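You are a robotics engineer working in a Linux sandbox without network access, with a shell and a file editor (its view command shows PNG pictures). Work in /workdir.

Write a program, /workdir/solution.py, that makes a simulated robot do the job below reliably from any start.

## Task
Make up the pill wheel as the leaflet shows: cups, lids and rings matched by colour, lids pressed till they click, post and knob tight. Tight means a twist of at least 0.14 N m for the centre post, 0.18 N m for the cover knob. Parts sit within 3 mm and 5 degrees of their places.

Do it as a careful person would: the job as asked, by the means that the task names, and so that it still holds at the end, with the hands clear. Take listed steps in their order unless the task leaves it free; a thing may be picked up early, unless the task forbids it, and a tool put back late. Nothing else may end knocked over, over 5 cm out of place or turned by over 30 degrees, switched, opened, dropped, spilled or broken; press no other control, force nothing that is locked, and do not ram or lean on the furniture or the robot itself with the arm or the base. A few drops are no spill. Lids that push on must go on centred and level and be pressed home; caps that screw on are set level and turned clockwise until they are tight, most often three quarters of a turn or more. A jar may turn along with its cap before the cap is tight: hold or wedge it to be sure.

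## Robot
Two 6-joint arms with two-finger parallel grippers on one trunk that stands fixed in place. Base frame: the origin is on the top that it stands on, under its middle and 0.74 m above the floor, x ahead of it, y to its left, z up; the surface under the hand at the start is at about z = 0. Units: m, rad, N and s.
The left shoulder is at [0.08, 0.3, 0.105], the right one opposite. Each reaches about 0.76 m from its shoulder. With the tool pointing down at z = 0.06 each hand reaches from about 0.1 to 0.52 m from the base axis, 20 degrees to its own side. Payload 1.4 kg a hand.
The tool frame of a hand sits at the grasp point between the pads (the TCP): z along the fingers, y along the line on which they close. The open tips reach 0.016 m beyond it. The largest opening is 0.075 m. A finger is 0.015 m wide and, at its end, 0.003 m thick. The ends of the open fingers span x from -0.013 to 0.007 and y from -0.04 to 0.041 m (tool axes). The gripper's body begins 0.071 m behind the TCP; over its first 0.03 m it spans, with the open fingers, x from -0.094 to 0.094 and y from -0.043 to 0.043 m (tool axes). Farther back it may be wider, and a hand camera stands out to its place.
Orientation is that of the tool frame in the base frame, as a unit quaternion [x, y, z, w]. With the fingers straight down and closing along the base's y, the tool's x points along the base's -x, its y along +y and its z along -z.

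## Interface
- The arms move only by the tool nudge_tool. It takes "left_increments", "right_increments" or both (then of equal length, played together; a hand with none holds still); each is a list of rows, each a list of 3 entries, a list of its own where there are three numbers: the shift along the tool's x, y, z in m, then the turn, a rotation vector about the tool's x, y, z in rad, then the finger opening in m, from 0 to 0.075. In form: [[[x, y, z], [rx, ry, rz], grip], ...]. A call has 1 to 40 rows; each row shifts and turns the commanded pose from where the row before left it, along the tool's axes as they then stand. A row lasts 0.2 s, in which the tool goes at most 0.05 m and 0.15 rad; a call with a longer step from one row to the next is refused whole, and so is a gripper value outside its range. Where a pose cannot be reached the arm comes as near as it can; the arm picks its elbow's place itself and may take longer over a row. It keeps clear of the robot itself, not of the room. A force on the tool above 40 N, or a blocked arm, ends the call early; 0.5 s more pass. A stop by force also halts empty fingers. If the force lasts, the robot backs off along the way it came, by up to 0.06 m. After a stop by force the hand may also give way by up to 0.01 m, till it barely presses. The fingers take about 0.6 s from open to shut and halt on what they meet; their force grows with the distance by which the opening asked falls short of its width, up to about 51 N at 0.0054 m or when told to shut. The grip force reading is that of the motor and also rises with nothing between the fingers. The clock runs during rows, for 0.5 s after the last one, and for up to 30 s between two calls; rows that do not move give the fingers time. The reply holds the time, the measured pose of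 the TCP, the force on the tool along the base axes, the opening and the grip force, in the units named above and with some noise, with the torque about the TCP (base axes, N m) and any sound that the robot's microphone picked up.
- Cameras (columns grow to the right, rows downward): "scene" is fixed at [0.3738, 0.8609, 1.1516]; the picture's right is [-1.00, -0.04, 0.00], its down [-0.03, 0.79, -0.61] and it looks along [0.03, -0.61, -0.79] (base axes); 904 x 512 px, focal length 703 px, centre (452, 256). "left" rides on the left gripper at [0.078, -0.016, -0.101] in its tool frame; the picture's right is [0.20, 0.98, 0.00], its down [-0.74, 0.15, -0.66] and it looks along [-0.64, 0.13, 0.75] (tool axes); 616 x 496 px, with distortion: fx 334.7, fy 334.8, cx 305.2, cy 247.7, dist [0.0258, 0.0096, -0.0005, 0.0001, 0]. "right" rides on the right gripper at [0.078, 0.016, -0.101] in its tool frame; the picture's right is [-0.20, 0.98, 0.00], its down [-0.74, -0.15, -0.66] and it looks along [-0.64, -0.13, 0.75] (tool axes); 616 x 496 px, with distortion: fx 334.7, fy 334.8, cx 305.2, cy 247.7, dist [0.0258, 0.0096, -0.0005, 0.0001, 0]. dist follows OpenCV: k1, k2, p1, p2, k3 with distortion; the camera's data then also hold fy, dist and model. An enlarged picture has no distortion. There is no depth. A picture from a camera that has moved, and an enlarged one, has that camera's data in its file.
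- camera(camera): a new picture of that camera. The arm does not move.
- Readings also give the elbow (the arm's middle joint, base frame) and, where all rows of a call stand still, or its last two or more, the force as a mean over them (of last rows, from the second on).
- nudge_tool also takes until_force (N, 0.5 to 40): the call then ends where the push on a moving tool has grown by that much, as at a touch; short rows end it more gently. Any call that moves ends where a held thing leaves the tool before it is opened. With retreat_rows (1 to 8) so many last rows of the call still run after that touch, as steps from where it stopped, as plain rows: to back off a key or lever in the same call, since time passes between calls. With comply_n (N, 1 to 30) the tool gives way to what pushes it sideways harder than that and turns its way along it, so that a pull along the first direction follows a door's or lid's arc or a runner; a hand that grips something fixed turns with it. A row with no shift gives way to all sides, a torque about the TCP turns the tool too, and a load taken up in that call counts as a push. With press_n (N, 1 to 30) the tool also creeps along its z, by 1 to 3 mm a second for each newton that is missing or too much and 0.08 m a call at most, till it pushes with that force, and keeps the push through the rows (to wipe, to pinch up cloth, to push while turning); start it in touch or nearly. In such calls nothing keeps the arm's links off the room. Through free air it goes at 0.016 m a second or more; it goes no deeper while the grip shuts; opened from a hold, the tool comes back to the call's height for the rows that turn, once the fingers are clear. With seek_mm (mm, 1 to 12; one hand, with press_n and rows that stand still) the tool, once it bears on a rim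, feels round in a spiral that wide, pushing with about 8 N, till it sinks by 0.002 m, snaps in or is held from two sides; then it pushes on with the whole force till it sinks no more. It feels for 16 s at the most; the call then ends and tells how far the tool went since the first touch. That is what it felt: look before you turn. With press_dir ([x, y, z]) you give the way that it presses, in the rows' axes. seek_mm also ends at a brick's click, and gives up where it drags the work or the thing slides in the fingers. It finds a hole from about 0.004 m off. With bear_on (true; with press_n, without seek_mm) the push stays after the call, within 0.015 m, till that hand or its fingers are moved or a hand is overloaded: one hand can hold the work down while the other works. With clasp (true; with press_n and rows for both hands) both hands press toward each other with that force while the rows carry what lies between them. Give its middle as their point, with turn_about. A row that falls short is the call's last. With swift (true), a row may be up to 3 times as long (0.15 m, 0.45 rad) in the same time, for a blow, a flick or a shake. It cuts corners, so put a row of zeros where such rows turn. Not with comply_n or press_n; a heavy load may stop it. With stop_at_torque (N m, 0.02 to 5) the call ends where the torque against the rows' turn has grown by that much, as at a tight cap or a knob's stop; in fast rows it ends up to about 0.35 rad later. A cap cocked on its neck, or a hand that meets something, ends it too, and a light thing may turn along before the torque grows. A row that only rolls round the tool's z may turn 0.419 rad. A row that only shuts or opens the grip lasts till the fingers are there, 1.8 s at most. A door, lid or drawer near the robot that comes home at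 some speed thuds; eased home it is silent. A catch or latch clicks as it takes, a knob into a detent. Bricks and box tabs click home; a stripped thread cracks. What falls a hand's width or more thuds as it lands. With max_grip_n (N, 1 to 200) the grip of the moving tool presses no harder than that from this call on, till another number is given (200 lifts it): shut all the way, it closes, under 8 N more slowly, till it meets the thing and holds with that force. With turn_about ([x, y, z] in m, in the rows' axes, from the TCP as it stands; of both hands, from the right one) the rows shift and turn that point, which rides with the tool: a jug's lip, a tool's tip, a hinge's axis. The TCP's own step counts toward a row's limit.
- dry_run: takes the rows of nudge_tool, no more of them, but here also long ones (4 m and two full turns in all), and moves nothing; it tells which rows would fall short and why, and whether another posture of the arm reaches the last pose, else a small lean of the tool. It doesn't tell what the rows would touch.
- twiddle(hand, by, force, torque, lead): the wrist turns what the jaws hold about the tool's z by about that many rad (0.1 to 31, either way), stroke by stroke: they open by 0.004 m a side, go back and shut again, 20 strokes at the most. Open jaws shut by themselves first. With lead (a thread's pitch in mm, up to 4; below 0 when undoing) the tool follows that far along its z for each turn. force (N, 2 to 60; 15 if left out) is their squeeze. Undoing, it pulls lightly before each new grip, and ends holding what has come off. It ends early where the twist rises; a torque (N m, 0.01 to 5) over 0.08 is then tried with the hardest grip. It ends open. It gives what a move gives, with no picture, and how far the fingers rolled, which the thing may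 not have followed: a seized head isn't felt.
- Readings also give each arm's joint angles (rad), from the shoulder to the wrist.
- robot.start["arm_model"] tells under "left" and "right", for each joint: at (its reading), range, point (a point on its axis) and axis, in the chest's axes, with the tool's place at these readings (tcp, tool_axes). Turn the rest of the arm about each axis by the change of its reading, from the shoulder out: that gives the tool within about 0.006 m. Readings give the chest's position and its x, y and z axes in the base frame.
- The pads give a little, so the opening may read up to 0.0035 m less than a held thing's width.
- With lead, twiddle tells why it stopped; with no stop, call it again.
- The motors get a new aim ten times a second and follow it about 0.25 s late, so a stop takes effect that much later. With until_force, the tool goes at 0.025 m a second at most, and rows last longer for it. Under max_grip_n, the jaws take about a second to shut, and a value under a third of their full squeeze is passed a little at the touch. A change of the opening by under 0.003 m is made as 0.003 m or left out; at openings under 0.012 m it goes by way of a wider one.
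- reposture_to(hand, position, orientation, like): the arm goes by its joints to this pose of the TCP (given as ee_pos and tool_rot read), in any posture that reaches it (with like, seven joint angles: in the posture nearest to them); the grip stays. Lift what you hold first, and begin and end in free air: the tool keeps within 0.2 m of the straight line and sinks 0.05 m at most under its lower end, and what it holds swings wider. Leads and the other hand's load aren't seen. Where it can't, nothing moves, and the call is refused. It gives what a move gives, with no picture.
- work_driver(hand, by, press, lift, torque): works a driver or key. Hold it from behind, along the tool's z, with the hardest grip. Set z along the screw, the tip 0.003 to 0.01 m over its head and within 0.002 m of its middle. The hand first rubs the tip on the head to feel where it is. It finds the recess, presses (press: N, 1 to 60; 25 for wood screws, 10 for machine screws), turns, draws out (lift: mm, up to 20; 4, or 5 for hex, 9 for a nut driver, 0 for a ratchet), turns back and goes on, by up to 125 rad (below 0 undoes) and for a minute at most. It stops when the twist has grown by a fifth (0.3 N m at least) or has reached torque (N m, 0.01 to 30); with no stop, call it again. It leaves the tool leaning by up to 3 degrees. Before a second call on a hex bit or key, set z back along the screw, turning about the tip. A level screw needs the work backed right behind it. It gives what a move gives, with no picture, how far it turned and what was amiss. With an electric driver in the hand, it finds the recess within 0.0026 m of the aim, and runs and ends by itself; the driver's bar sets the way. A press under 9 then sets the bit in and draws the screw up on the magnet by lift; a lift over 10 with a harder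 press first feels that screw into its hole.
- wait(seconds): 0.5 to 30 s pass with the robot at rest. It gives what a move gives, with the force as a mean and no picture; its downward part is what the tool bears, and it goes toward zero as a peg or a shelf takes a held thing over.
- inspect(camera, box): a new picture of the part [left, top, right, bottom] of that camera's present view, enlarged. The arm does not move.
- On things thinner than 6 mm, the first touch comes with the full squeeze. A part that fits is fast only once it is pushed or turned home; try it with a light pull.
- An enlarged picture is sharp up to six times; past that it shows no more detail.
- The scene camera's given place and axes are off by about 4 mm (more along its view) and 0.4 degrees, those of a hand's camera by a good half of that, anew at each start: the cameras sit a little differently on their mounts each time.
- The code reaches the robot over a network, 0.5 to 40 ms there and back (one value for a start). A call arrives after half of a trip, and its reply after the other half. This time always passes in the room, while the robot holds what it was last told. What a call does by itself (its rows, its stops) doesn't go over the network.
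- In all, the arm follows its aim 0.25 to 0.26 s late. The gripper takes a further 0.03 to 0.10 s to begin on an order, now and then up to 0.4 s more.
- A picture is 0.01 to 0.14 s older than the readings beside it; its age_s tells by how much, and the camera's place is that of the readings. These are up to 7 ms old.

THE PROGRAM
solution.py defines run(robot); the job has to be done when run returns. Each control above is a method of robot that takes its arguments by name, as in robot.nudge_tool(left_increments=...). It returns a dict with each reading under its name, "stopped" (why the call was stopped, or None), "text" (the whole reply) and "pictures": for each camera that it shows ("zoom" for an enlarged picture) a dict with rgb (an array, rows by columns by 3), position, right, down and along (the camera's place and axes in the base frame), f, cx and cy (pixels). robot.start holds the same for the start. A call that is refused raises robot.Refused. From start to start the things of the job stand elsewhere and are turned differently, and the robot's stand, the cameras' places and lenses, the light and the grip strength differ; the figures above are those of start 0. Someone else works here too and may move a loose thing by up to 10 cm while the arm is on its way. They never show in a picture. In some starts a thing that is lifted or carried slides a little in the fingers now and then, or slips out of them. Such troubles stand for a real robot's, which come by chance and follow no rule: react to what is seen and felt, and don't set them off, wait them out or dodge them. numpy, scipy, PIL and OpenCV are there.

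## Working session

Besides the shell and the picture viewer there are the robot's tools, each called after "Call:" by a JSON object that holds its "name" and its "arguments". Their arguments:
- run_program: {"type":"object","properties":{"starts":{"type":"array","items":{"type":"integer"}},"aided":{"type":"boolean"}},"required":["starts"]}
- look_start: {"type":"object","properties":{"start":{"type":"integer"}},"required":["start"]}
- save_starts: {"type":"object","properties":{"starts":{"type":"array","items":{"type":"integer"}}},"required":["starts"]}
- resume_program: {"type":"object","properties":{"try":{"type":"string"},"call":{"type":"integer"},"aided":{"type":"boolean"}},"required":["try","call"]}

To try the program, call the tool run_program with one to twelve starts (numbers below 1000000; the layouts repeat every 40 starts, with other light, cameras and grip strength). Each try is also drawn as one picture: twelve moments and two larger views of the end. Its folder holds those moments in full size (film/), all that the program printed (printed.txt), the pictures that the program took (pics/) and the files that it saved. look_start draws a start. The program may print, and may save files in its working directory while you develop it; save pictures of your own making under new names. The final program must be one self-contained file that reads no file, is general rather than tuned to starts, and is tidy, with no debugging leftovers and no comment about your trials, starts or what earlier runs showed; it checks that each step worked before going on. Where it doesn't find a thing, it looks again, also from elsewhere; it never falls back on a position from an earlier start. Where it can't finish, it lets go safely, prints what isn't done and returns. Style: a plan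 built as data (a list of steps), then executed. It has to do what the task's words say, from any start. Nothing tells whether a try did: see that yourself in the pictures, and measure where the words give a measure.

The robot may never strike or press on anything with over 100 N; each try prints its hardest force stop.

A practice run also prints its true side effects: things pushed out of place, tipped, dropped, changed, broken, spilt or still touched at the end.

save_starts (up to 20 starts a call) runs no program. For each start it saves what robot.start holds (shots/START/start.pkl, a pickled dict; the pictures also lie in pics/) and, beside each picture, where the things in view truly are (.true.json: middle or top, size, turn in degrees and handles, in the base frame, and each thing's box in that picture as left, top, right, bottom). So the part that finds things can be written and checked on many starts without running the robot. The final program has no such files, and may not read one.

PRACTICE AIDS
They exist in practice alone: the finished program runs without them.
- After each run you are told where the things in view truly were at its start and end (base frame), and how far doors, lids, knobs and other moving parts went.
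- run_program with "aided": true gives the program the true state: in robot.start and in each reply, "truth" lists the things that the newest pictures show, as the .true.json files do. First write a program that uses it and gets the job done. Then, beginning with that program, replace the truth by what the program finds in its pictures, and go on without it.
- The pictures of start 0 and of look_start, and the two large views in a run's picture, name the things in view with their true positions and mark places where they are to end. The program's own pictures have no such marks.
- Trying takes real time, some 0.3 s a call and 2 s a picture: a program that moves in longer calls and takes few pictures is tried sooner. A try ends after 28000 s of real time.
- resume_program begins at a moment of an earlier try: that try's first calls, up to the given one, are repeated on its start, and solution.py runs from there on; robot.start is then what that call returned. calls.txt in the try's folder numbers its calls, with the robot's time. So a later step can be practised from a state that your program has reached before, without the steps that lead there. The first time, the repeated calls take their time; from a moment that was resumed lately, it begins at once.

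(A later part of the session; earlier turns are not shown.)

```bash
cd /workdir; cat src/d_table.py src/e_survey.py
```

```text
# ---------------------------------------------------------------- the table and the room on it

BULK = {  # radius, bottom and top of the cylinders that enclose each kind of thing
    "cup": ((0.0175, 0.0, 0.028),), "lid": ((0.018, 0.0, 0.011),), "knob": ((0.015, 0.0, 0.018),),
    "post": ((0.013, 0.0, POST_BODY), (0.003, POST_BODY, POST_TOP)),
    "cover": ((COVER_RADIUS, 0.0, COVER_ROOF), (0.017, COVER_ROOF, 0.057)),
}
PAGE_WIDTH, PAGE_HEIGHT, PAGE_LEAN = 0.42, 0.297, 0.49
WALL_BEHIND_PAGE = 0.22
FIXTURES = np.array([[0, 0, 0.05, 0.04], [0, 0, 0.04, 0.1]]  # x, y, radius, top: the mast's foot and the arms' feet
                    + [[0.06, y, 0.045, 0.15] for y in (-0.3, 0.3)]
                    + [[0.06 + x, y + side, 0.024, 0.012] for y in (-0.3, 0.3) for x in (-0.016, 0.016)
                       for side in (-0.08, -0.05, 0.05, 0.08)])
MAST = np.array([[-0.35 * rise, 0, 0.08 + rise, 0.025] for rise in np.arange(0.02, 0.45, 0.025)])


@dataclass(eq=False)
class Thing:
    """A loose part. Its pose has the origin in the middle of its underside, and z along its axis."""
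    kind: str
    paint: str
    pose: Pose = None
    fitted: bool = False

    def __str__(self):
        return f"{self.paint} {self.kind}" if self.kind in ("cup", "lid") else self.kind

    @cached_property
    def points(self):
        return rims(SHAPES[self.kind])

    @property
    def middle(self):
        return self.pose @ self.points.mean(0)

    @property
    def upright(self):
        return self.pose.tilt < 0.4

    @property
    def radius(self):
        return BULK[self.kind][0][0]

    @property
    def width(self):
        """Where the fingers take it."""
        return 2 * max(radius for radius, _ in SHAPES[self.kind])

    def pillars(self, pose):
        if pose.tilt < 0.4:
            return [[*pose.p[:2], radius, pose.p[2] + top] for radius, _, top in BULK[self.kind]]
        discs = [(pose @ (UP * height), radius) for radius, bottom, top in BULK[self.kind]
                 for height in np.linspace(bottom, top, 4)]
        return [[*middle[:2], radius, middle[2] + radius] for middle, radius in discs]

    @cached_property
    def shell(self):
        """Points that stand for the thing while it is carried."""
        circles = [(radius, height) for radius, bottom, top in BULK[self.kind] for height in (bottom, top)]
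        circles += [(radius, 0.0) for radius in np.arange(0.01, self.radius - 0.01, 0.02)]
        return rims(circles, count=32 if self.kind == "cover" else 8)


@lru_cache(maxsize=64)
def hand_balls(gap, sign):
    """Spheres that fill the fingers, the gripper and its camera: x, y, z in the tool's axes, and radius."""
    balls = []
    for z in (0.0145, 0.008, 0.0, -0.01, -0.022, -0.036, -0.052):
        radius = np.interp(z, (-0.06, -0.04, -0.02, 0.0, 0.016), (0.013, 0.011, 0.0065, 0.003, 0.0015))
        first, last = 0.007 - radius, z - 0.021 + 1.4 * radius
        for x in np.linspace(first, last, int((first - last) / max(1.3 * radius, 0.005)) + 2):
            balls += [[x, side * (gap / 2 + radius), z, radius] for side in (-1, 1)]
    balls += [[x, y, -0.085, 0.02] for x in (-0.076, -0.044, -0.012) for y in (-0.025, 0.0, 0.025)]
    balls += [[-0.044, 0, z, 0.033] for z in (-0.11, -0.14)]
    balls += [[0.03, -0.006 * sign, -0.12, 0.01], [0.055, -0.011 * sign, -0.115, 0.01], [0.084, -0.017 * sign, -0.109, 0.0185]]
    return np.array(balls)


def arm_balls(arm, pose, gap):
    """Spheres for the hand, for wrist and forearm, and for the upper arm."""
    hand = hand_balls(round(gap, 3), arm.sign)
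    joints = joints_for(arm.root, pose)
    shoulder, elbow, cuff, wrist = linkage(arm.root, joints)[0]
    ahead = np.cross(wrist - cuff, np.cross(heading(joints[0]), UP)) / -WRIST_LINK
    fore = [wrist, wrist + 0.055 * ahead] + [cuff + (elbow - cuff) * part for part in np.linspace(0, 1, 6)]
    upper = [shoulder + (elbow - shoulder) * part for part in np.linspace(0, 1, 7)]
    return (np.column_stack([pose @ hand[:, :3], hand[:, 3]]),
            np.column_stack([fore, np.full(len(fore), 0.038)]), np.column_stack([upper, np.full(len(upper), 0.033)]))


def gap_to_pillars(balls, pillars):
    if not len(pillars):
        return 1.0
    aside = np.linalg.norm(balls[:, None, :2] - pillars[:, :2], axis=2) - pillars[:, 2]
    above = balls[:, None, 2] - pillars[:, 3]
    distance = np.hypot(np.maximum(aside, 0), np.maximum(above, 0)) + np.minimum(np.maximum(aside, above), 0)
    return float((distance - balls[:, 3:]).min())


def gap_to_balls(balls, others):
    return float((np.linalg.norm(balls[:, None, :3] - others[:, :3], axis=2) - balls[:, 3:] - others[:, 3]).min())


class Table:
    """What is known to stand on the table."""

    def __init__(self, robot):
        self.left, self.right = self.arms = Arm(robot, "left"), Arm(robot, "right")
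        self.scene = Camera(robot, "scene")
        self.wheel = None  # its x points to the red ring
        self.leaflet = None  # origin in the middle of the page's lower edge, x out of the page
        self.last_seen = np.array([0.35, 0.15, 0.0])  # where a search begins
        self.ground = FIXTURES[:, :2].tolist()  # places known to lie on the table
        self.post, self.cover, self.knob = Thing("post", "grey"), Thing("cover", "white"), Thing("knob", "teal")
        self.cups = {colour: Thing("cup", colour) for colour in COLOURS}
        self.lids = {colour: Thing("lid", colour) for colour in COLOURS}
        self.things = [self.post, *self.cups.values(), *self.lids.values(), self.cover, self.knob]

    def seat(self, thing):
        """Where the thing belongs, in the wheel's axes."""
        centre = ring_place(thing.paint) if thing.kind in ("cup", "lid") else np.zeros(3)
        return centre + UP * SEAT_HEIGHTS[thing.kind]

    def move_wheel(self, pose):
        for thing in self.things:
            if thing.fitted:
                thing.pose = standing(pose @ self.seat(thing))
        self.wheel = pose

    def lose(self, thing):
        self.last_seen, thing.pose = thing.pose.p, None

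    def lose_wheel(self):
        self.last_seen, self.wheel = self.wheel.p, None

    def standing_things(self):
        held = [arm.load for arm in self.arms]
        return [thing for thing in self.things if thing.pose is not None and thing not in held]

    def missing(self):
        return [thing for thing in self.things if thing.pose is None]

    def other(self, arm):
        return self.right if arm is self.left else self.left

    @property
    def fixtures(self):
        """The robot's own feet, where the calibration has found them to stand."""
        return FIXTURES + np.append(self.left.errors[6:8], (0, 0))

    def pillars(self, without=None):
        pillars = [pillar for thing in self.standing_things() if thing is not without for pillar in thing.pillars(thing.pose)]
        if self.wheel is not None:
            x, y, z = self.wheel.p
            pillars += [[x, y, 0.1, z + DECK], [x, y, 0.004, z + STUD_TOP]]
            pillars += [[*(self.wheel @ ring_place(colour))[:2], RING[1][0], z + RING[1][1]] for colour in COLOURS]
        return np.array(pillars + self.fixtures.tolist())

    def gap_to_leaflet(self, balls):
        if self.leaflet is None:
            return 1.0
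        x, y, z = (self.leaflet.inverse() @ balls[:, :3]).T
        beyond = np.array([x * np.cos(PAGE_LEAN) + z * np.sin(PAGE_LEAN), np.abs(y) - PAGE_WIDTH / 2,
                           z - PAGE_HEIGHT * np.cos(PAGE_LEAN)])
        page = np.linalg.norm(np.maximum(beyond, 0), axis=0) + np.minimum(beyond.max(0), 0)
        return float((np.minimum(page, x + WALL_BEHIND_PAGE) - balls[:, 3]).min())


def berth(table, arm):
    """Where the arm waits, out to its own side."""
    poses = [from_polar(arm.root, [swing * arm.sign, 0.21, 0.15, 0, 0, 0]) for swing in (1.5, 1.9)]
    return max(poses, key=lambda pose: min(table.gap_to_leaflet(arm_balls(arm, pose, WIDE_OPEN)[0]), 0.05))


class Room:
    """Tells how much room one arm has at a pose, among the things as they stand now.

    The other arm counts as waiting at its berth, with a wide margin, unless the room is for a move right now.
    """

    def __init__(self, table, arm, target=None, target_pose=None, right_now=False):
        self.table, self.arm, other = table, arm, table.other(arm)
        self.pillars = table.pillars(without=target)
        self.aimed_at = np.array(target.pillars(target_pose) if target_pose is not None else [])
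        self.balls = np.vstack([MAST, *arm_balls(other, other.pose if right_now else berth(table, other), other.gap)])
        self.balls[:, 3] += 0.0 if right_now else 0.025

    def at(self, pose, gap, carried=None):
        hand, fore, upper = arm_balls(self.arm, pose, gap)
        if carried is not None:
            hand = np.vstack([hand, np.column_stack([pose @ carried, np.zeros(len(carried))])])
        moving = np.vstack([hand, fore])
        # The table, the thing aimed at and the arm itself are well known, so the hand may come nearer to them.
        known = min((moving[:, 2] - moving[:, 3]).min(), gap_to_pillars(moving, self.aimed_at),
                    gap_to_balls(np.vstack([hand, fore[:2]]), upper))
        return min(3 * known + 0.006, gap_to_pillars(moving, self.pillars), gap_to_balls(np.vstack([moving, upper]), self.balls),
                   self.table.gap_to_leaflet(moving))


def route(table, arm, goal):
    """A path to the goal: up as far as needed, round the arm's foot, drawn in if need be, and down."""
    room = Room(table, arm, right_now=True)
    carried = None if arm.load is None else arm.hold @ arm.load.shell
    wanted = 0.025 if arm.calibrated else 0.04
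    ends = [(pose.p, room.at(pose, arm.gap, carried) - 0.003) for pose in (arm.pose, goal)]
    start, end = (to_polar(arm.root, pose) for pose in (arm.pose, goal))
    hanging = 0.016 if carried is None else max(pose.p[2] - (pose @ carried)[:, 2].min() for pose in (arm.pose, goal))
    lowest = hanging + (POST_TOP + 0.02 if table.missing() else 0.05)
    options = []
    for tucked, height in itertools.product((1.0, 0.32, 0.24, 0.18), np.arange(lowest, 0.22, 0.02)):
        corners = [start.copy() for _ in range(3)] + [end.copy() for _ in range(3)]
        for index in (1, 2, 3, 4):
            corners[index][2] = max(corners[index][2], height)
        for index in (2, 3):
            corners[index][1] = min(corners[index][1], tucked)
        path = []
        for a, b in zip(corners, corners[1:]):
            count = int(np.ceil(np.linalg.norm((b - a) / [0.03 / max(a[1], b[1], 0.25), 0.03, 0.025, 0.11, 0.11, 0.135])))
            path += [arm.nearest(from_polar(arm.root, a + (b - a) * k / count)) for k in range(1, count + 1)]
        spare = min((room.at(pose, arm.gap, carried) - min(wanted, *(had + 0.25 * span(pose.p, place) for place, had in ends))
                     for pose in path), default=0.0)
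        if spare >= 0:
            return path
        options.append((spare, path))
    spare, path = max(options, key=lambda option: option[0])
    if spare < 0.008 - wanted:
        raise Trouble(f"the {arm.side} arm has no free way")
    return path


def travel(table, arm, goal):
    """Takes the hand to the goal, or as near as it reaches, with the other arm out of the way."""
    park(table, table.other(arm))
    go(table, arm, goal)


def go(table, arm, goal):
    goal = arm.nearest(goal)
    for _ in range(4):
        arm.follow(route(table, arm, goal))
        if np.linalg.norm(arm.pose.p - goal.p) < 0.025 and np.linalg.norm(turn_vector(arm.pose.R @ goal.R.T)) < 0.15:
            return
    raise Trouble(f"the {arm.side} arm falls short")


def park(table, arm):
    if span(arm.pose.p, berth(table, arm).p) > 0.06:
        go(table, arm, berth(table, arm))


# ---------------------------------------------------------------- finding things

CELL = 0.004
GRID = np.stack(np.meshgrid(np.arange(-0.2, 0.92, CELL), np.arange(-0.56, 0.8, CELL), [0.0], indexing="ij"), -1)[:, :, 0]
RANGE_ERROR = {"cup": 0.014, "lid": 0.008, "knob": 0.03, "post": 0.035, "cover": 0.015}  # of a distance told by size


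def page_points(across, upward):
    return np.array([[-rise * np.sin(PAGE_LEAN), side, rise * np.cos(PAGE_LEAN)] for side in across for rise in upward])


def in_plain_sight(table, view, leaflet=True):
    """A mask of the picture without the arms and the leaflet."""
    free = np.ones(view.rgb.shape[:2], np.float32)
    for arm in table.arms:
        foot = [[*arm.root[:2], height, 0.04] for height in (0.02, 0.06)]
        for *middle, radius in np.vstack([foot, *arm_balls(arm, arm.pose, arm.gap)]):
            if radius > 0.015 and radius * view.scale(middle) < 0.2 * view.focal[0]:
                cv2.circle(free, view.project(middle).clip(-5000, 5000).astype(int).tolist(), int(1.2 * radius * view.scale(middle)), 0, -1)
    if leaflet and table.leaflet is not None:
        page = table.leaflet @ page_points(np.linspace(-0.51, 0.51, 9) * PAGE_WIDTH, np.linspace(0, PAGE_HEIGHT, 7))
        ahead = [point for point in page if view.scale(point) < view.focal[0] / 0.04]
        if len(ahead) > 2:
            cv2.fillConvexPoly(free, cv2.convexHull(view.project(ahead).astype(np.int32)), 0)
    return free


def from_above(view, image, height):
    """The picture, laid out on the table's grid at that height."""
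    return sample(image, view.project(GRID + UP * height))


def disc(radius):
    cells = np.arange(-int(radius / CELL), int(radius / CELL) + 1) * CELL
    return (np.hypot(*np.meshgrid(cells, cells)) <= radius).astype(np.float32)


def mean_round(image, radius):
    return cv2.filter2D(image, -1, disc(radius) / disc(radius).sum(), borderType=cv2.BORDER_CONSTANT)


def find_leaflet(table, view):
    """Fits the leaning page to the paper white in the picture."""
    free = in_plain_sight(table, view, leaflet=False)
    paper = cv2.GaussianBlur(view.mask("paper") * free, (0, 0), 1.5)
    across, upward = np.linspace(-0.5, 0.5, 15) * (PAGE_WIDTH - 0.016), np.linspace(0.008, PAGE_HEIGHT - 0.008, 9)
    page = page_points(across, upward)
    border = np.vstack([page_points(across, (-0.012, PAGE_HEIGHT + 0.012)), page_points(np.array([-0.5, 0.5]) * (PAGE_WIDTH + 0.024), upward)])

    def share(points, poses):
        cos, sin = np.cos(poses[:, 2:]), np.sin(poses[:, 2:])
        x, y, z = points.T
        pixels = view.project(np.stack([poses[:, :1] + cos * x - sin * y, poses[:, 1:2] + sin * x + cos * y, z + 0 * cos], -1))
        return sample(paper, pixels).sum(1) / (sample(free, pixels).sum(1) + 0.15 * len(points))

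    poses = np.array(list(itertools.product(np.arange(0.15, 0.9, 0.04), np.arange(-0.5, 0.55, 0.05), np.pi + np.arange(-1.4, 1.5, 0.2))))
    around = np.array(list(itertools.product((-1, 0, 1), repeat=3))) * [0.02, 0.025, 0.1]
    poses = poses[np.argsort(share(border, poses) - 2 * share(page, poses))[:60]]
    for shrink in (1.0, 1.0, 0.5, 0.5, 0.25, 0.25, 0.12, 0.12):
        trials = (poses[:, None] + shrink * around).reshape(-1, 3)
        scores = (share(page, trials) - share(border, trials)).reshape(len(poses), -1)
        poses += shrink * around[scores.argmax(1)]
    x, y, yaw = poses[scores.max(1).argmax()]
    if scores.max() > 0.3:
        table.leaflet = standing([x, y, 0.0], yaw)


def find_wheel(table, eye, view):
    """Looks for the seven colours in their circle; tells whether they were found."""
    free = in_plain_sight(table, view)
    paints = [paint for paint, _ in wheel_solids(table)[:len(COLOURS)]]
    maps = [np.minimum(mean_round(from_above(view, view.mask(paint) * free, RING[1][1]), 0.026), 0.12) for paint in paints]
    deck = mean_round(from_above(view, view.mask("paper") * free, DECK), DISC[0][0])
    options = []
    for yaw in np.radians(np.arange(0, 360, 6)):
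        offsets = [np.round(turn(UP * yaw) @ ring_place(colour) / CELL).astype(int)[:2] for colour in COLOURS]
        votes = 0.6 * deck + sum(np.roll(found, -offset, (0, 1)) for found, offset in zip(maps, offsets))
        options.append((votes.max(), yaw, np.argmax(votes)))
    votes, yaw, cell = max(options)
    if votes < 0.4:
        return False
    guess = standing(GRID.reshape(-1, 3)[cell], yaw)
    close = eye.look(guess.p, 0.13)
    for slack in (0.014, 0.005):
        guess, share = fit(close, wheel_solids(table), guess, np.array([slack, slack, 0.0005]), np.array([1e-4, 1e-4, 0.15]))
    if share > 0.3:
        table.move_wheel(guess)
    return share > 0.3


def candidates(table, view, free, thing):
    """Places where the picture has a patch of the thing's colour and size that nothing else accounts for."""
    radius = 0.02 if thing.kind == "post" else thing.radius
    found = from_above(view, view.mask("clear" if thing.kind == "cover" else thing.paint) * free, BULK[thing.kind][0][2] / 2)
    score = mean_round(found, radius) - 0.8 * mean_round(found, 2.2 * radius)
    taken = [(other.middle, 0.02) for other in table.standing_things() if other is not thing and other.paint == thing.paint]
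    taken += [(other.middle, COVER_RADIUS) for other in table.standing_things() if other is table.cover is not thing]
    taken += [(table.wheel.p, 0.105)] if table.wheel is not None else []
    for place, reach in taken + [(fixture, fixture[2] + 0.01) for fixture in table.fixtures]:
        score[np.linalg.norm(GRID[..., :2] - place[:2], axis=2) < reach] = 0
    places = []
    while score.max() > 0.3 and len(places) < 4:
        places.append(GRID.reshape(-1, 3)[np.argmax(score)])
        score[np.linalg.norm(GRID - places[-1], axis=2) < 2 * radius] = 0
    return places


def lying(thing, middle, yaw):
    """The pose of the thing on its side, with its axis toward yaw."""
    axes = turn(UP * yaw) @ turn([0, np.pi / 2, 0])
    return Pose(axes, np.array([middle[0], middle[1], thing.width / 2]) - axes @ thing.points.mean(0))


def pinpoint(view, thing, guess, slack):
    """The pose of a thing that rests near the guess, and the share of its outline that is seen there."""
    pose, score = match(view, thing.paint, thing.points, guess, slack)
    sway = 1e-4 if guess.tilt < 0.4 else np.array([1e-4, 1e-4, 0.2])
    pose, share = fit(view, [(thing.paint, thing.points)], pose, 0.005, sway)
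    middle = thing.points.mean(0)
    distance = np.linalg.norm(pose @ middle - view.pose.p)
    ray, back = (pose @ middle - view.pose.p) / distance, guess @ middle - pose @ middle
    # The distance is told by the thing's size, by the height at which it rests, and by the guess.
    shifts = (0.0, back[2] / min(ray[2], -0.05), back @ ray)
    spreads = np.array([RANGE_ERROR[thing.kind] * distance, 0.002 / ray[2], slack / 2])
    return pose.shifted(ray * np.average(shifts, weights=spreads ** -2)), share * (score > 0.3)


def stud_shown(view, pose):
    """How much a thin rod stands out where the post's stud would be."""
    rod = view.project(pose @ np.outer(np.linspace(POST_BODY + 0.008, POST_TOP - 0.002, 12), UP))
    across = (rod[-1] - rod[0])[::-1] * [1, -1] / (np.linalg.norm(rod[-1] - rod[0]) + 1e-6) * view.scale(pose.p)
    profile = sample(view.tone, rod[:, None] + np.outer(np.linspace(-0.006, 0.006, 13), across)).mean(0)
    return np.linalg.norm(profile[4:9, None] - profile[[0, -1]], axis=2).min(1).max()


def looks_hollow(view, pose, top):
    inner = view.project(pose @ rims(((0.004, top), (0.007, top), (0.01, top))))
    rim = view.project(pose @ rims(((0.0142, top),)))
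    return np.median(sample(view.val, inner)) < 0.85 * np.median(sample(view.val, rim))


def readings(view, thing, place):
    """The ways in which the patch at this place could be the thing: how well each fits, and the pose."""
    pose, share = pinpoint(view, thing, standing(place), 0.03 if thing.kind == "cover" else 0.018)
    if thing.kind in ("cup", "lid"):
        hollow = looks_hollow(view, pose, SHAPES[thing.kind][-1][1])
        return [(share - 0.25 * (hollow != (thing.kind == "cup")), pose)]
    if thing.kind != "post":
        return [(share, pose)]
    found = [(share, pose)]
    for yaw in np.radians(np.arange(0, 180, 22.5)):
        pose, share = pinpoint(view, thing, lying(thing, place, yaw), 0.018)
        found += [(share, pose), (share, lying(thing, pose @ thing.points.mean(0), bearing(-pose.R[:, 2])))]
    return sorted(((share - 0.3 + 2 * min(stud_shown(view, pose), 0.15), pose) for share, pose in found), key=lambda pair: -pair[0])


def survey(table, eye):
    """Takes a picture and finds in it what is missing, or no longer where it was."""
    view = eye.look()
    if table.wheel is None:
        find_wheel(table, eye, view)
    free = in_plain_sight(table, view)
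    loose = [thing for thing in table.things if not thing.fitted and all(arm.load is not thing for arm in table.arms)]
    for thing in loose:
        places = candidates(table, view, free, thing)
        if thing.pose is not None:
            if any(span(place, thing.middle) < thing.radius + 0.004 for place in places) and thing is not table.cover:
                continue
            places = [place for place in places if 0.02 < span(place, thing.middle) < 0.14]
        for place in places:
            close = eye.look(place + thing.points.mean(0), 0.06 if thing is table.cover else 0.05)
            alike = [other for other in table.things if other.paint == thing.paint]
            (score, pose), seen = max(((readings(close, other, place)[0], other) for other in alike), key=lambda pair: pair[0][0])
            if score > 0.55 and seen in loose:
                seen.pose = pose
                table.ground.append(pose.p[:2].tolist())
                if seen is thing:
                    break
```

```bash
cd /workdir; cat src/f_sight.py src/g_hands.py
```

```text
# ---------------------------------------------------------------- the hands' cameras

def fingertip(side, gap):
    """The last 16 mm of a finger, in the tool's axes."""
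    corners = np.array([(6.2, 0.3, 16), (6.2, 3.1, 16), (-4.8, 0.3, 16), (-4.8, 3.1, 16),
                        (6.2, 0.8, 0), (6.2, 6.5, 0), (-20.5, 0.8, 0), (-20.5, 3.6, 0)]) / 1000
    return (corners + [0, gap / 2, 0]) * [1, side, 1]


def wheel_solids(table):
    """The coloured parts of the wheel as far as it is made up. They look pale through the cover."""
    solids = [(colour, rims(RING, ring_place(colour))) for colour in COLOURS]
    solids += [(thing.paint, thing.points + table.seat(thing))
               for thing in table.things if thing.fitted and thing.kind in ("cup", "lid")]
    veiled = table.cover.fitted or any(arm.load is table.cover for arm in table.arms)
    return [("pale " + paint if veiled else paint, points) for paint, points in solids]


def landmarks(table):
    """Loose things of bright colour whose places are known."""
    return [thing for thing in table.standing_things() if thing.kind in ("cup", "lid") and thing.upright and not thing.fitted]


def swivel_to_landmarks(view, table):
    """Turns the camera's pose till the colours in the picture lie on the landmarks."""
    marks = [(thing.paint, thing.middle) for thing in landmarks(table)]
    if table.wheel is not None:
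        marks += [(colour, table.wheel @ (ring_place(colour) + UP * DECK)) for colour in COLOURS]
    reach, votes = 60, 0.0
    for paint, place in marks:
        if view.shows(place):
            blurred = cv2.GaussianBlur(view.mask(paint), (0, 0), min(40.0, 0.014 * view.scale(place)))
            padded = cv2.copyMakeBorder(blurred, *[reach] * 4, cv2.BORDER_CONSTANT, value=0)
            votes = votes + cv2.getRectSubPix(padded, (2 * reach + 1,) * 2, tuple(view.project(place) + reach))
    if np.max(votes) > 0:
        down, right = (np.array(np.unravel_index(np.argmax(votes), votes.shape)) - reach) / view.focal[::-1]
        view.pose = view.pose @ Pose(turn([0.9 * down, -0.9 * right, 0]), np.zeros(3))


def sightings(view, table):
    """Landmarks in the picture: place on the table, place in the camera's axes, and the worth of that distance."""
    swivel_to_landmarks(view, table)
    found = []
    if table.wheel is not None and view.shows(table.wheel.p):
        pose, share = fit(view, wheel_solids(table), table.wheel, 0.012, 0.06)
        if share > 0.5:
            found += [(table.wheel @ spot, pose @ spot, 1.0) for spot in (ring_place(colour) + UP * DECK for colour in COLOURS)]
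    for thing in landmarks(table):
        if view.shows(thing.middle, 0.025) and view.scale(thing.middle) > 900:
            guess, score = match(view, thing.paint, thing.points, thing.pose, 0.02)
            pose, share = fit(view, [(thing.paint, thing.points)], guess, 0.006, 1e-4)
            if score > 0.6 and share > 0.7:
                found.append((thing.middle, pose @ thing.points.mean(0), 0.25))
    return [(place, view.pose.inverse() @ seen, worth) for place, seen, worth in found]


def mount_offset(arm, view):
    """Where the open fingertips show in the picture, against where they should."""
    guess = view.pose @ arm.lens(arm.errors).inverse()
    pose, share = fit(view, [("dark", fingertip(side, arm.opening)) for side in (-1, 1)], guess, 0.004, 1e-4)
    return (guess.inverse() @ pose).p if share > 0.5 else None


def solve_errors(arm, records):
    def misses(errors):
        parts = [errors / ERROR_SPREAD]
        for reading, places, seen, worth in records:
            miss = (arm.true_pose(reading, errors) @ arm.lens(errors)).inverse() @ places - seen
            rays = seen / np.linalg.norm(seen, axis=1, keepdims=True)
            miss -= rays * (miss * rays).sum(1, keepdims=True) * (1 - worth[:, None])
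            parts.append(miss.ravel() / 0.0012)
        return np.concatenate(parts)

    solution = least_squares(misses, arm.errors, loss="soft_l1", x_scale=ERROR_SPREAD, max_nfev=25)
    arm.errors = solution.x
    return float(np.median(np.abs(solution.fun[len(ERROR_SPREAD):]))) * 0.0012


def vantage(table, arm, place, pitch, lean, roll, distances=(0.115, 0.15)):
    """A pose from which the hand's camera has the place well in view, or None."""
    room = Room(table, arm)
    swing = bearing(place - arm.root)
    for back, short in itertools.product(distances, (0.0, 0.04, -0.04, 0.08)):
        axes = wrist_axes(swing, pitch, lean, roll) @ FINGERS_DOWN
        pose = Pose(axes, place - short * heading(swing) - axes @ [-0.015, 0, back])
        if arm.reserve(pose) > 0.05 and room.at(pose, WIDE_OPEN) > 0.035:
            return pose
    return None


def calibrate(table, arm, centre):
    """Looks at the landmarks round the centre from several sides, and finds what the readings are off by."""
    postures = [(0.1, 0, 0), (0.1, 0, -0.8), (0.15, 0, -1.6), (0.15, 0.45, -1.5), (0.65, 0, 0), (0.15, -0.45, 1.5),
                (0.15, 0, 1.6), (0.1, 0, 0.8), (0.35, 0.3, 0.3), (0.35, -0.3, -0.3)]
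    records, scatter = [], 1.0
    arm.jaws(WIDE_OPEN)
    offsets = []
    for posture in postures:
        pose = vantage(table, arm, centre, *posture)
        if pose is None:
            continue
        travel(table, arm, pose)
        view = arm.look()
        offset = mount_offset(arm, view)
        if offset is not None:
            offsets.append(arm.mount_shift - offset)
            arm.mount_shift = np.median(offsets, axis=0)
        found = sightings(view, table)
        if found:
            records.append((arm.reading, *(np.array(column) for column in zip(*found))))
            scatter = solve_errors(arm, records)
    if len(records) < 3 or scatter > 0.002 or not offsets:
        raise Trouble(f"the {arm.side} arm could not be calibrated")
    arm.calibrated = True


def lookouts(table, place, rolls, distances):
    """Arms and poses from which a hand's camera sees the place."""
    for arm in sorted(table.arms, key=lambda arm: span(arm.root, place) - 0.15 * arm.sign):
        for roll in rolls if arm.calibrated else ():
            poses = (vantage(table, arm, place, pitch, 0.0, roll, distances) for pitch in (0.0, 0.3, 0.55, 0.8))
            pose = next((pose for pose in poses if pose is not None), None)
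            if pose is not None:
                yield arm, pose


def search(table, found, near):
    """Looks round until found() holds: with the scene camera, then with the hands' cameras from place to place."""
    survey(table, table.scene)
    if found():
        return True
    for arm in table.arms:
        park(table, arm)
    survey(table, table.scene)
    places = [np.array([x, y, 0.0]) for x in (0.1, 0.3, 0.5, 0.68) for y in (-0.35, -0.12, 0.1, 0.32, 0.55)]
    for place in [near * [1, 1, 0]] + sorted(places, key=lambda place: span(place, near)):
        for arm, pose in itertools.islice(lookouts(table, place, (0.0, 0.8, -0.8), (0.16, 0.2, 0.25)), 2):
            if found():
                return True
            travel(table, arm, pose)
            survey(table, arm)
    return found()


def examine_post(table):
    """Looks at the post from near by until it is plain whether it stands, or which way it lies."""
    post = table.post
    for arm, pose in lookouts(table, post.middle, (0.0, 0.8, -0.8), (0.11, 0.15)):
        travel(table, arm, pose)
        found = readings(arm.look(post.middle, 0.055), post, post.middle * [1, 1, 0])
        score, best = found[0]
        if score > 0.5 and all(score - other > 0.08 for other, rival in found if rival.R[:, 2] @ best.R[:, 2] < 0.5):
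            post.pose = best
            return
        if score < 0.3:
            break
    table.lose(post)
    raise Trouble("the post is not where it was")


def track_wheel(table, arm):
    """Finds the wheel anew in the hand's picture, near where it was; tells whether that worked."""
    view = arm.look()
    hidden = [] if arm.load is None else [silhouette(view, arm.pose @ arm.hold, arm.load.points)[1]]
    level = standing(table.wheel.p, bearing(table.wheel.R[:, 0]))
    pose, share = fit(view, wheel_solids(table), level, 0.008, np.array([0.008, 0.008, 0.08]), hidden)
    if share > 0.3:
        table.move_wheel(pose)
    return share > 0.3


def refind_wheel(table, arm):
    """Finds the wheel after it has been moved."""
    if not any(find_wheel(table, eye, eye.look()) for eye in (arm, table.scene)):
        table.lose_wheel()
        raise Trouble("the wheel is not where it was")


# ---------------------------------------------------------------- taking and setting down

TIP_HEIGHTS = {"cup": 0.013, "lid": 0.003, "knob": 0.0035, "post": 0.022, "cover": 0.0455}  # over the thing's underside
SQUEEZE = {"cup": 14, "lid": 16, "knob": 22, "post": 25, "cover": 30}
PAD = np.array([0.001, 0.0, 0.010])
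FINGER_ENDS = np.array([[0.007, 0.0, 0.016], [-0.005, 0.0, 0.016]])
LEEWAY = 0.007  # between each finger and the thing, on the way down
HOVER = 0.045
ROOMY = 0.014
YAWS = np.radians(np.arange(0, 360, 10))
PITCHES = (0.0, -0.25, 0.15, 0.3, 0.45, 0.6, 0.7, *np.arange(0.8, 1.3, 0.03))


def grasp_pose(thing, pose, yaw, pitch, higher=0.0):
    """The tool's pose for pinching the thing across its axis."""
    axes = facing(yaw, pitch)
    if pose.tilt < 0.4:
        pinch, tips = pose.p, pose.p[2] + TIP_HEIGHTS[thing.kind] + higher
    else:
        pinch = pose @ (UP * 0.6 * BULK[thing.kind][0][2])
        tips = pinch[2] - 0.008
    place = pinch - axes @ PAD
    return Pose(axes, np.array([place[0], place[1], tips - (FINGER_ENDS @ axes[2]).min()]))


def above(pose, height=HOVER):
    """Up from a grasp; a leaning hand also draws back a little."""
    return pose.shifted(height * (UP - 0.35 * pose.R[:, 2] * [1, 1, 0]))


def merit(arm, room, pose, gap):
    """How good a pose is to work at; None if it won't do."""
    reserve = arm.reserve(pose)
    if reserve < 0.02:
        return None
    space = min(room.at(pose, gap), room.at(arm.nearest(above(pose, 0.025)), gap) - 0.002)
    if space < 0.003:
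        return None
    return min(space, ROOMY) / ROOMY + 0.3 * min(reserve / 0.15, 1) - 0.02 * abs(arm.joints(pose)[5])


def grasps(table, arm, thing, pose, pitches):
    """The ways for this arm to take the thing, best first: merit and (yaw, pitch, higher)."""
    room = Room(table, arm, thing, pose)
    along = bearing(pose.R[:, 2])
    yaws = YAWS + bearing(pose.p - arm.root) if pose.tilt < 0.4 else (along, along + np.pi)
    found = []
    for yaw, pitch in itertools.product(yaws, pitches):
        for higher in (0.0, 0.004, 0.007) if thing.kind in ("cup", "cover") and pitch > 0.7 else (0.0,):
            worth = merit(arm, room, grasp_pose(thing, pose, yaw, pitch, higher), thing.width + 2 * LEEWAY)
            if worth is not None:
                found.append((worth - 0.5 * abs(pitch) - 20 * higher, (yaw, pitch, higher)))
    return sorted(found, reverse=True)


def lower_onto(arm, goal, within):
    """Comes down the last stretch in corrected steps."""
    arm.settle(above(goal, 0.012), 1.5 * within, tries=3)
    arm.move(above(goal, 0.002))
    return arm.settle(goal, within, tries=3)


def seen_in_hand(arm):
    """The load's pose in the tool's axes as the camera has it, or None. It can only slide and rock between the pads."""
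    thing = arm.load
    view = arm.look(arm.pose @ (arm.hold @ thing.points.mean(0)), 0.038)
    view.pose = arm.lens(arm.errors)
    pose, share = fit(view, [(thing.paint, thing.points)], arm.hold, np.array([0.003, 0.0005, 0.005]), np.array([0.005, 0.08, 0.005]))
    return pose if share > 0.45 else None


def check_hold(arm):
    """Notes how the load has slid since it was taken; tells whether it still sits well enough."""
    if not arm.grips(arm.load):
        raise Trouble(f"the {arm.load} has slipped out")
    before, now = arm.hold_as_seen, seen_in_hand(arm)
    if before is None or now is None:
        return True
    slid = now @ before.inverse()
    shift, rocked = np.linalg.norm(slid @ arm.hold.p - arm.hold.p), np.linalg.norm(turn_vector(slid.R))
    if shift > 0.0012 or rocked > 0.03:
        arm.hold, arm.hold_as_seen = slid @ arm.hold, now
    return shift < 0.004 and rocked < 0.1


def take(table, arm, thing, way):
    """Takes the thing and lifts it a little."""
    arm.gap = thing.width + 2 * LEEWAY
    travel(table, arm, above(grasp_pose(thing, thing.pose, *way)))
    pose, share = pinpoint(arm.look(thing.middle, 0.045), thing, thing.pose, 0.018)
    if share < 0.45:
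        table.lose(thing)
        raise Trouble(f"the {thing} is not where it was")
    thing.pose, goal = pose, grasp_pose(thing, pose, *way)
    if Room(table, arm, thing, pose).at(goal, arm.gap) < 0.0:
        raise Trouble(f"there is no room round the {thing}")
    lower_onto(arm, goal, 0.0012)
    if np.linalg.norm(arm.pose.p - goal.p) > 0.005:
        raise Trouble(f"the hand does not get down to the {thing}")
    arm.jaws(0, max_grip_n=SQUEEZE[thing.kind])
    if not arm.grips(thing):
        raise Trouble(f"the fingers missed the {thing}")
    hold = arm.pose.inverse() @ thing.pose
    arm.load, arm.hold = thing, hold.shifted([0, -(hold @ thing.points.mean(0))[1], 0])
    arm.hold_as_seen = seen_in_hand(arm)
    arm.move(arm.nearest(above(arm.pose, 0.02)))


def let_go(arm, leeway):
    thing, arm.load = arm.load, None
    thing.pose = arm.pose @ arm.hold
    arm.jaws(thing.width + 2 * leeway)


def free_spots(table, thing, near):
    """Places among the known things that have room for this one, best first."""
    grid = np.array(list(itertools.product(np.arange(0.08, 0.56, 0.02), np.arange(-0.16, 0.7, 0.02))))
    edges = ConvexHull(table.ground).equations
    pillars = table.pillars(without=thing)
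    space = (np.linalg.norm(grid[:, None] - pillars[:, :2], axis=2) - pillars[:, 2]).min(1) - thing.radius
    reach = np.linalg.norm(grid - table.left.root[:2], axis=1)
    usable = ((grid @ edges[:, :2].T + edges[:, 2]).max(1) < 0) & (space > 0.015) & (reach > 0.16) & (reach < 0.46)
    worth = 12 * np.minimum(space, 0.045) - np.linalg.norm(grid - near[:2], axis=1) - 2 * np.maximum(reach - 0.42, 0)
    return [np.append(grid[index], 0.0) for index in np.argsort(-worth) if usable[index]]


def raising_grasps(table, arm, thing, pose):
    """The ways to take a lying thing that let the hand stand it up."""
    ways = grasps(table, arm, thing, pose, (0.75, -0.75, 0.85, -0.85))
    return [(worth, way) for worth, way in ways if facing(*way[:2])[:, 2] @ pose.R[:, 2] < 0]


def handy(table, thing, pose, least):
    """Whether the left hand can go on with the thing from this pose."""
    left = table.left
    ways = grasps(table, left, thing, pose, (0.0,)) if pose.tilt < 0.4 else raising_grasps(table, left, thing, pose)
    return bool(ways) and ways[0][0] + 0.5 * abs(ways[0][1][1]) > least


def parking(table, arm, attitude):
    """Where to set the load down, in that attitude, so that the left hand can go on with it."""
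    thing, room = arm.load, Room(table, arm, arm.load)
    for least, spot in itertools.product((1.1, 0.7), free_spots(table, thing, thing.pose.p)):
        options = []
        for yaw in YAWS[::2]:
            pose = standing(spot, yaw) @ attitude
            worth = merit(arm, room, pose @ arm.hold.inverse(), thing.width + 2 * LEEWAY)
            if worth is not None and worth > least:
                options.append((worth, yaw))
        for _, yaw in sorted(options, reverse=True)[:1 if attitude.tilt < 0.4 else None]:
            if handy(table, thing, standing(spot, yaw) @ attitude, least):
                return standing(spot, yaw) @ attitude
    raise Trouble(f"there is no free place for the {thing}")


def set_down(table, arm, attitude):
    thing, place = arm.load, parking(table, arm, attitude)
    travel(table, arm, above(place @ arm.hold.inverse(), 0.025))
    check_hold(arm)
    arm.settle(arm.nearest(above(place @ arm.hold.inverse(), 0.006)), 0.002)
    arm.press(2)
    let_go(arm, LEEWAY)
    thing.pose = Pose(place.R, np.append(thing.pose.p[:2], place.p[2]))
    arm.move(arm.nearest(above(arm.pose)))


def next_move(table, thing):
    """Which arm takes the thing and how, and in what attitude it sets it down; None once it can go on the wheel."""
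    def best(ways_of):
        return max(((worth, way, arm.sign) for arm in table.arms if arm.calibrated for worth, way in ways_of(arm)), default=None)

    attitude = standing([0.0, 0.0, 0.0])
    if thing.upright and handy(table, thing, thing.pose, 0.65):
        return table.left, grasps(table, table.left, thing, thing.pose, (0.0,))[0][1], None
    choice = None if thing.upright else best(lambda arm: raising_grasps(table, arm, thing, thing.pose))
    if choice is None:
        choice = best(lambda arm: grasps(table, arm, thing, thing.pose, PITCHES))
        attitude = attitude if thing.upright else lying(thing, (0.0, 0.0), 0.0)
    if choice is None:
        raise Trouble(f"no hand can take the {thing}")
    _, way, sign = choice
    ready = thing.upright and sign > 0 and way[1] == 0.0
    return table.left if sign > 0 else table.right, way, None if ready else attitude


def bring(table, thing):
    """Gets the thing into the left hand, upright and held from straight above."""
    survey(table, table.scene)
    for _ in range(4):
        if thing is table.post:
            examine_post(table)
        arm, way, attitude = next_move(table, thing)
        take(table, arm, thing, way)
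        if attitude is None:
            return
        set_down(table, arm, attitude)
    raise Trouble(f"the {thing} could not be brought within reach")
```

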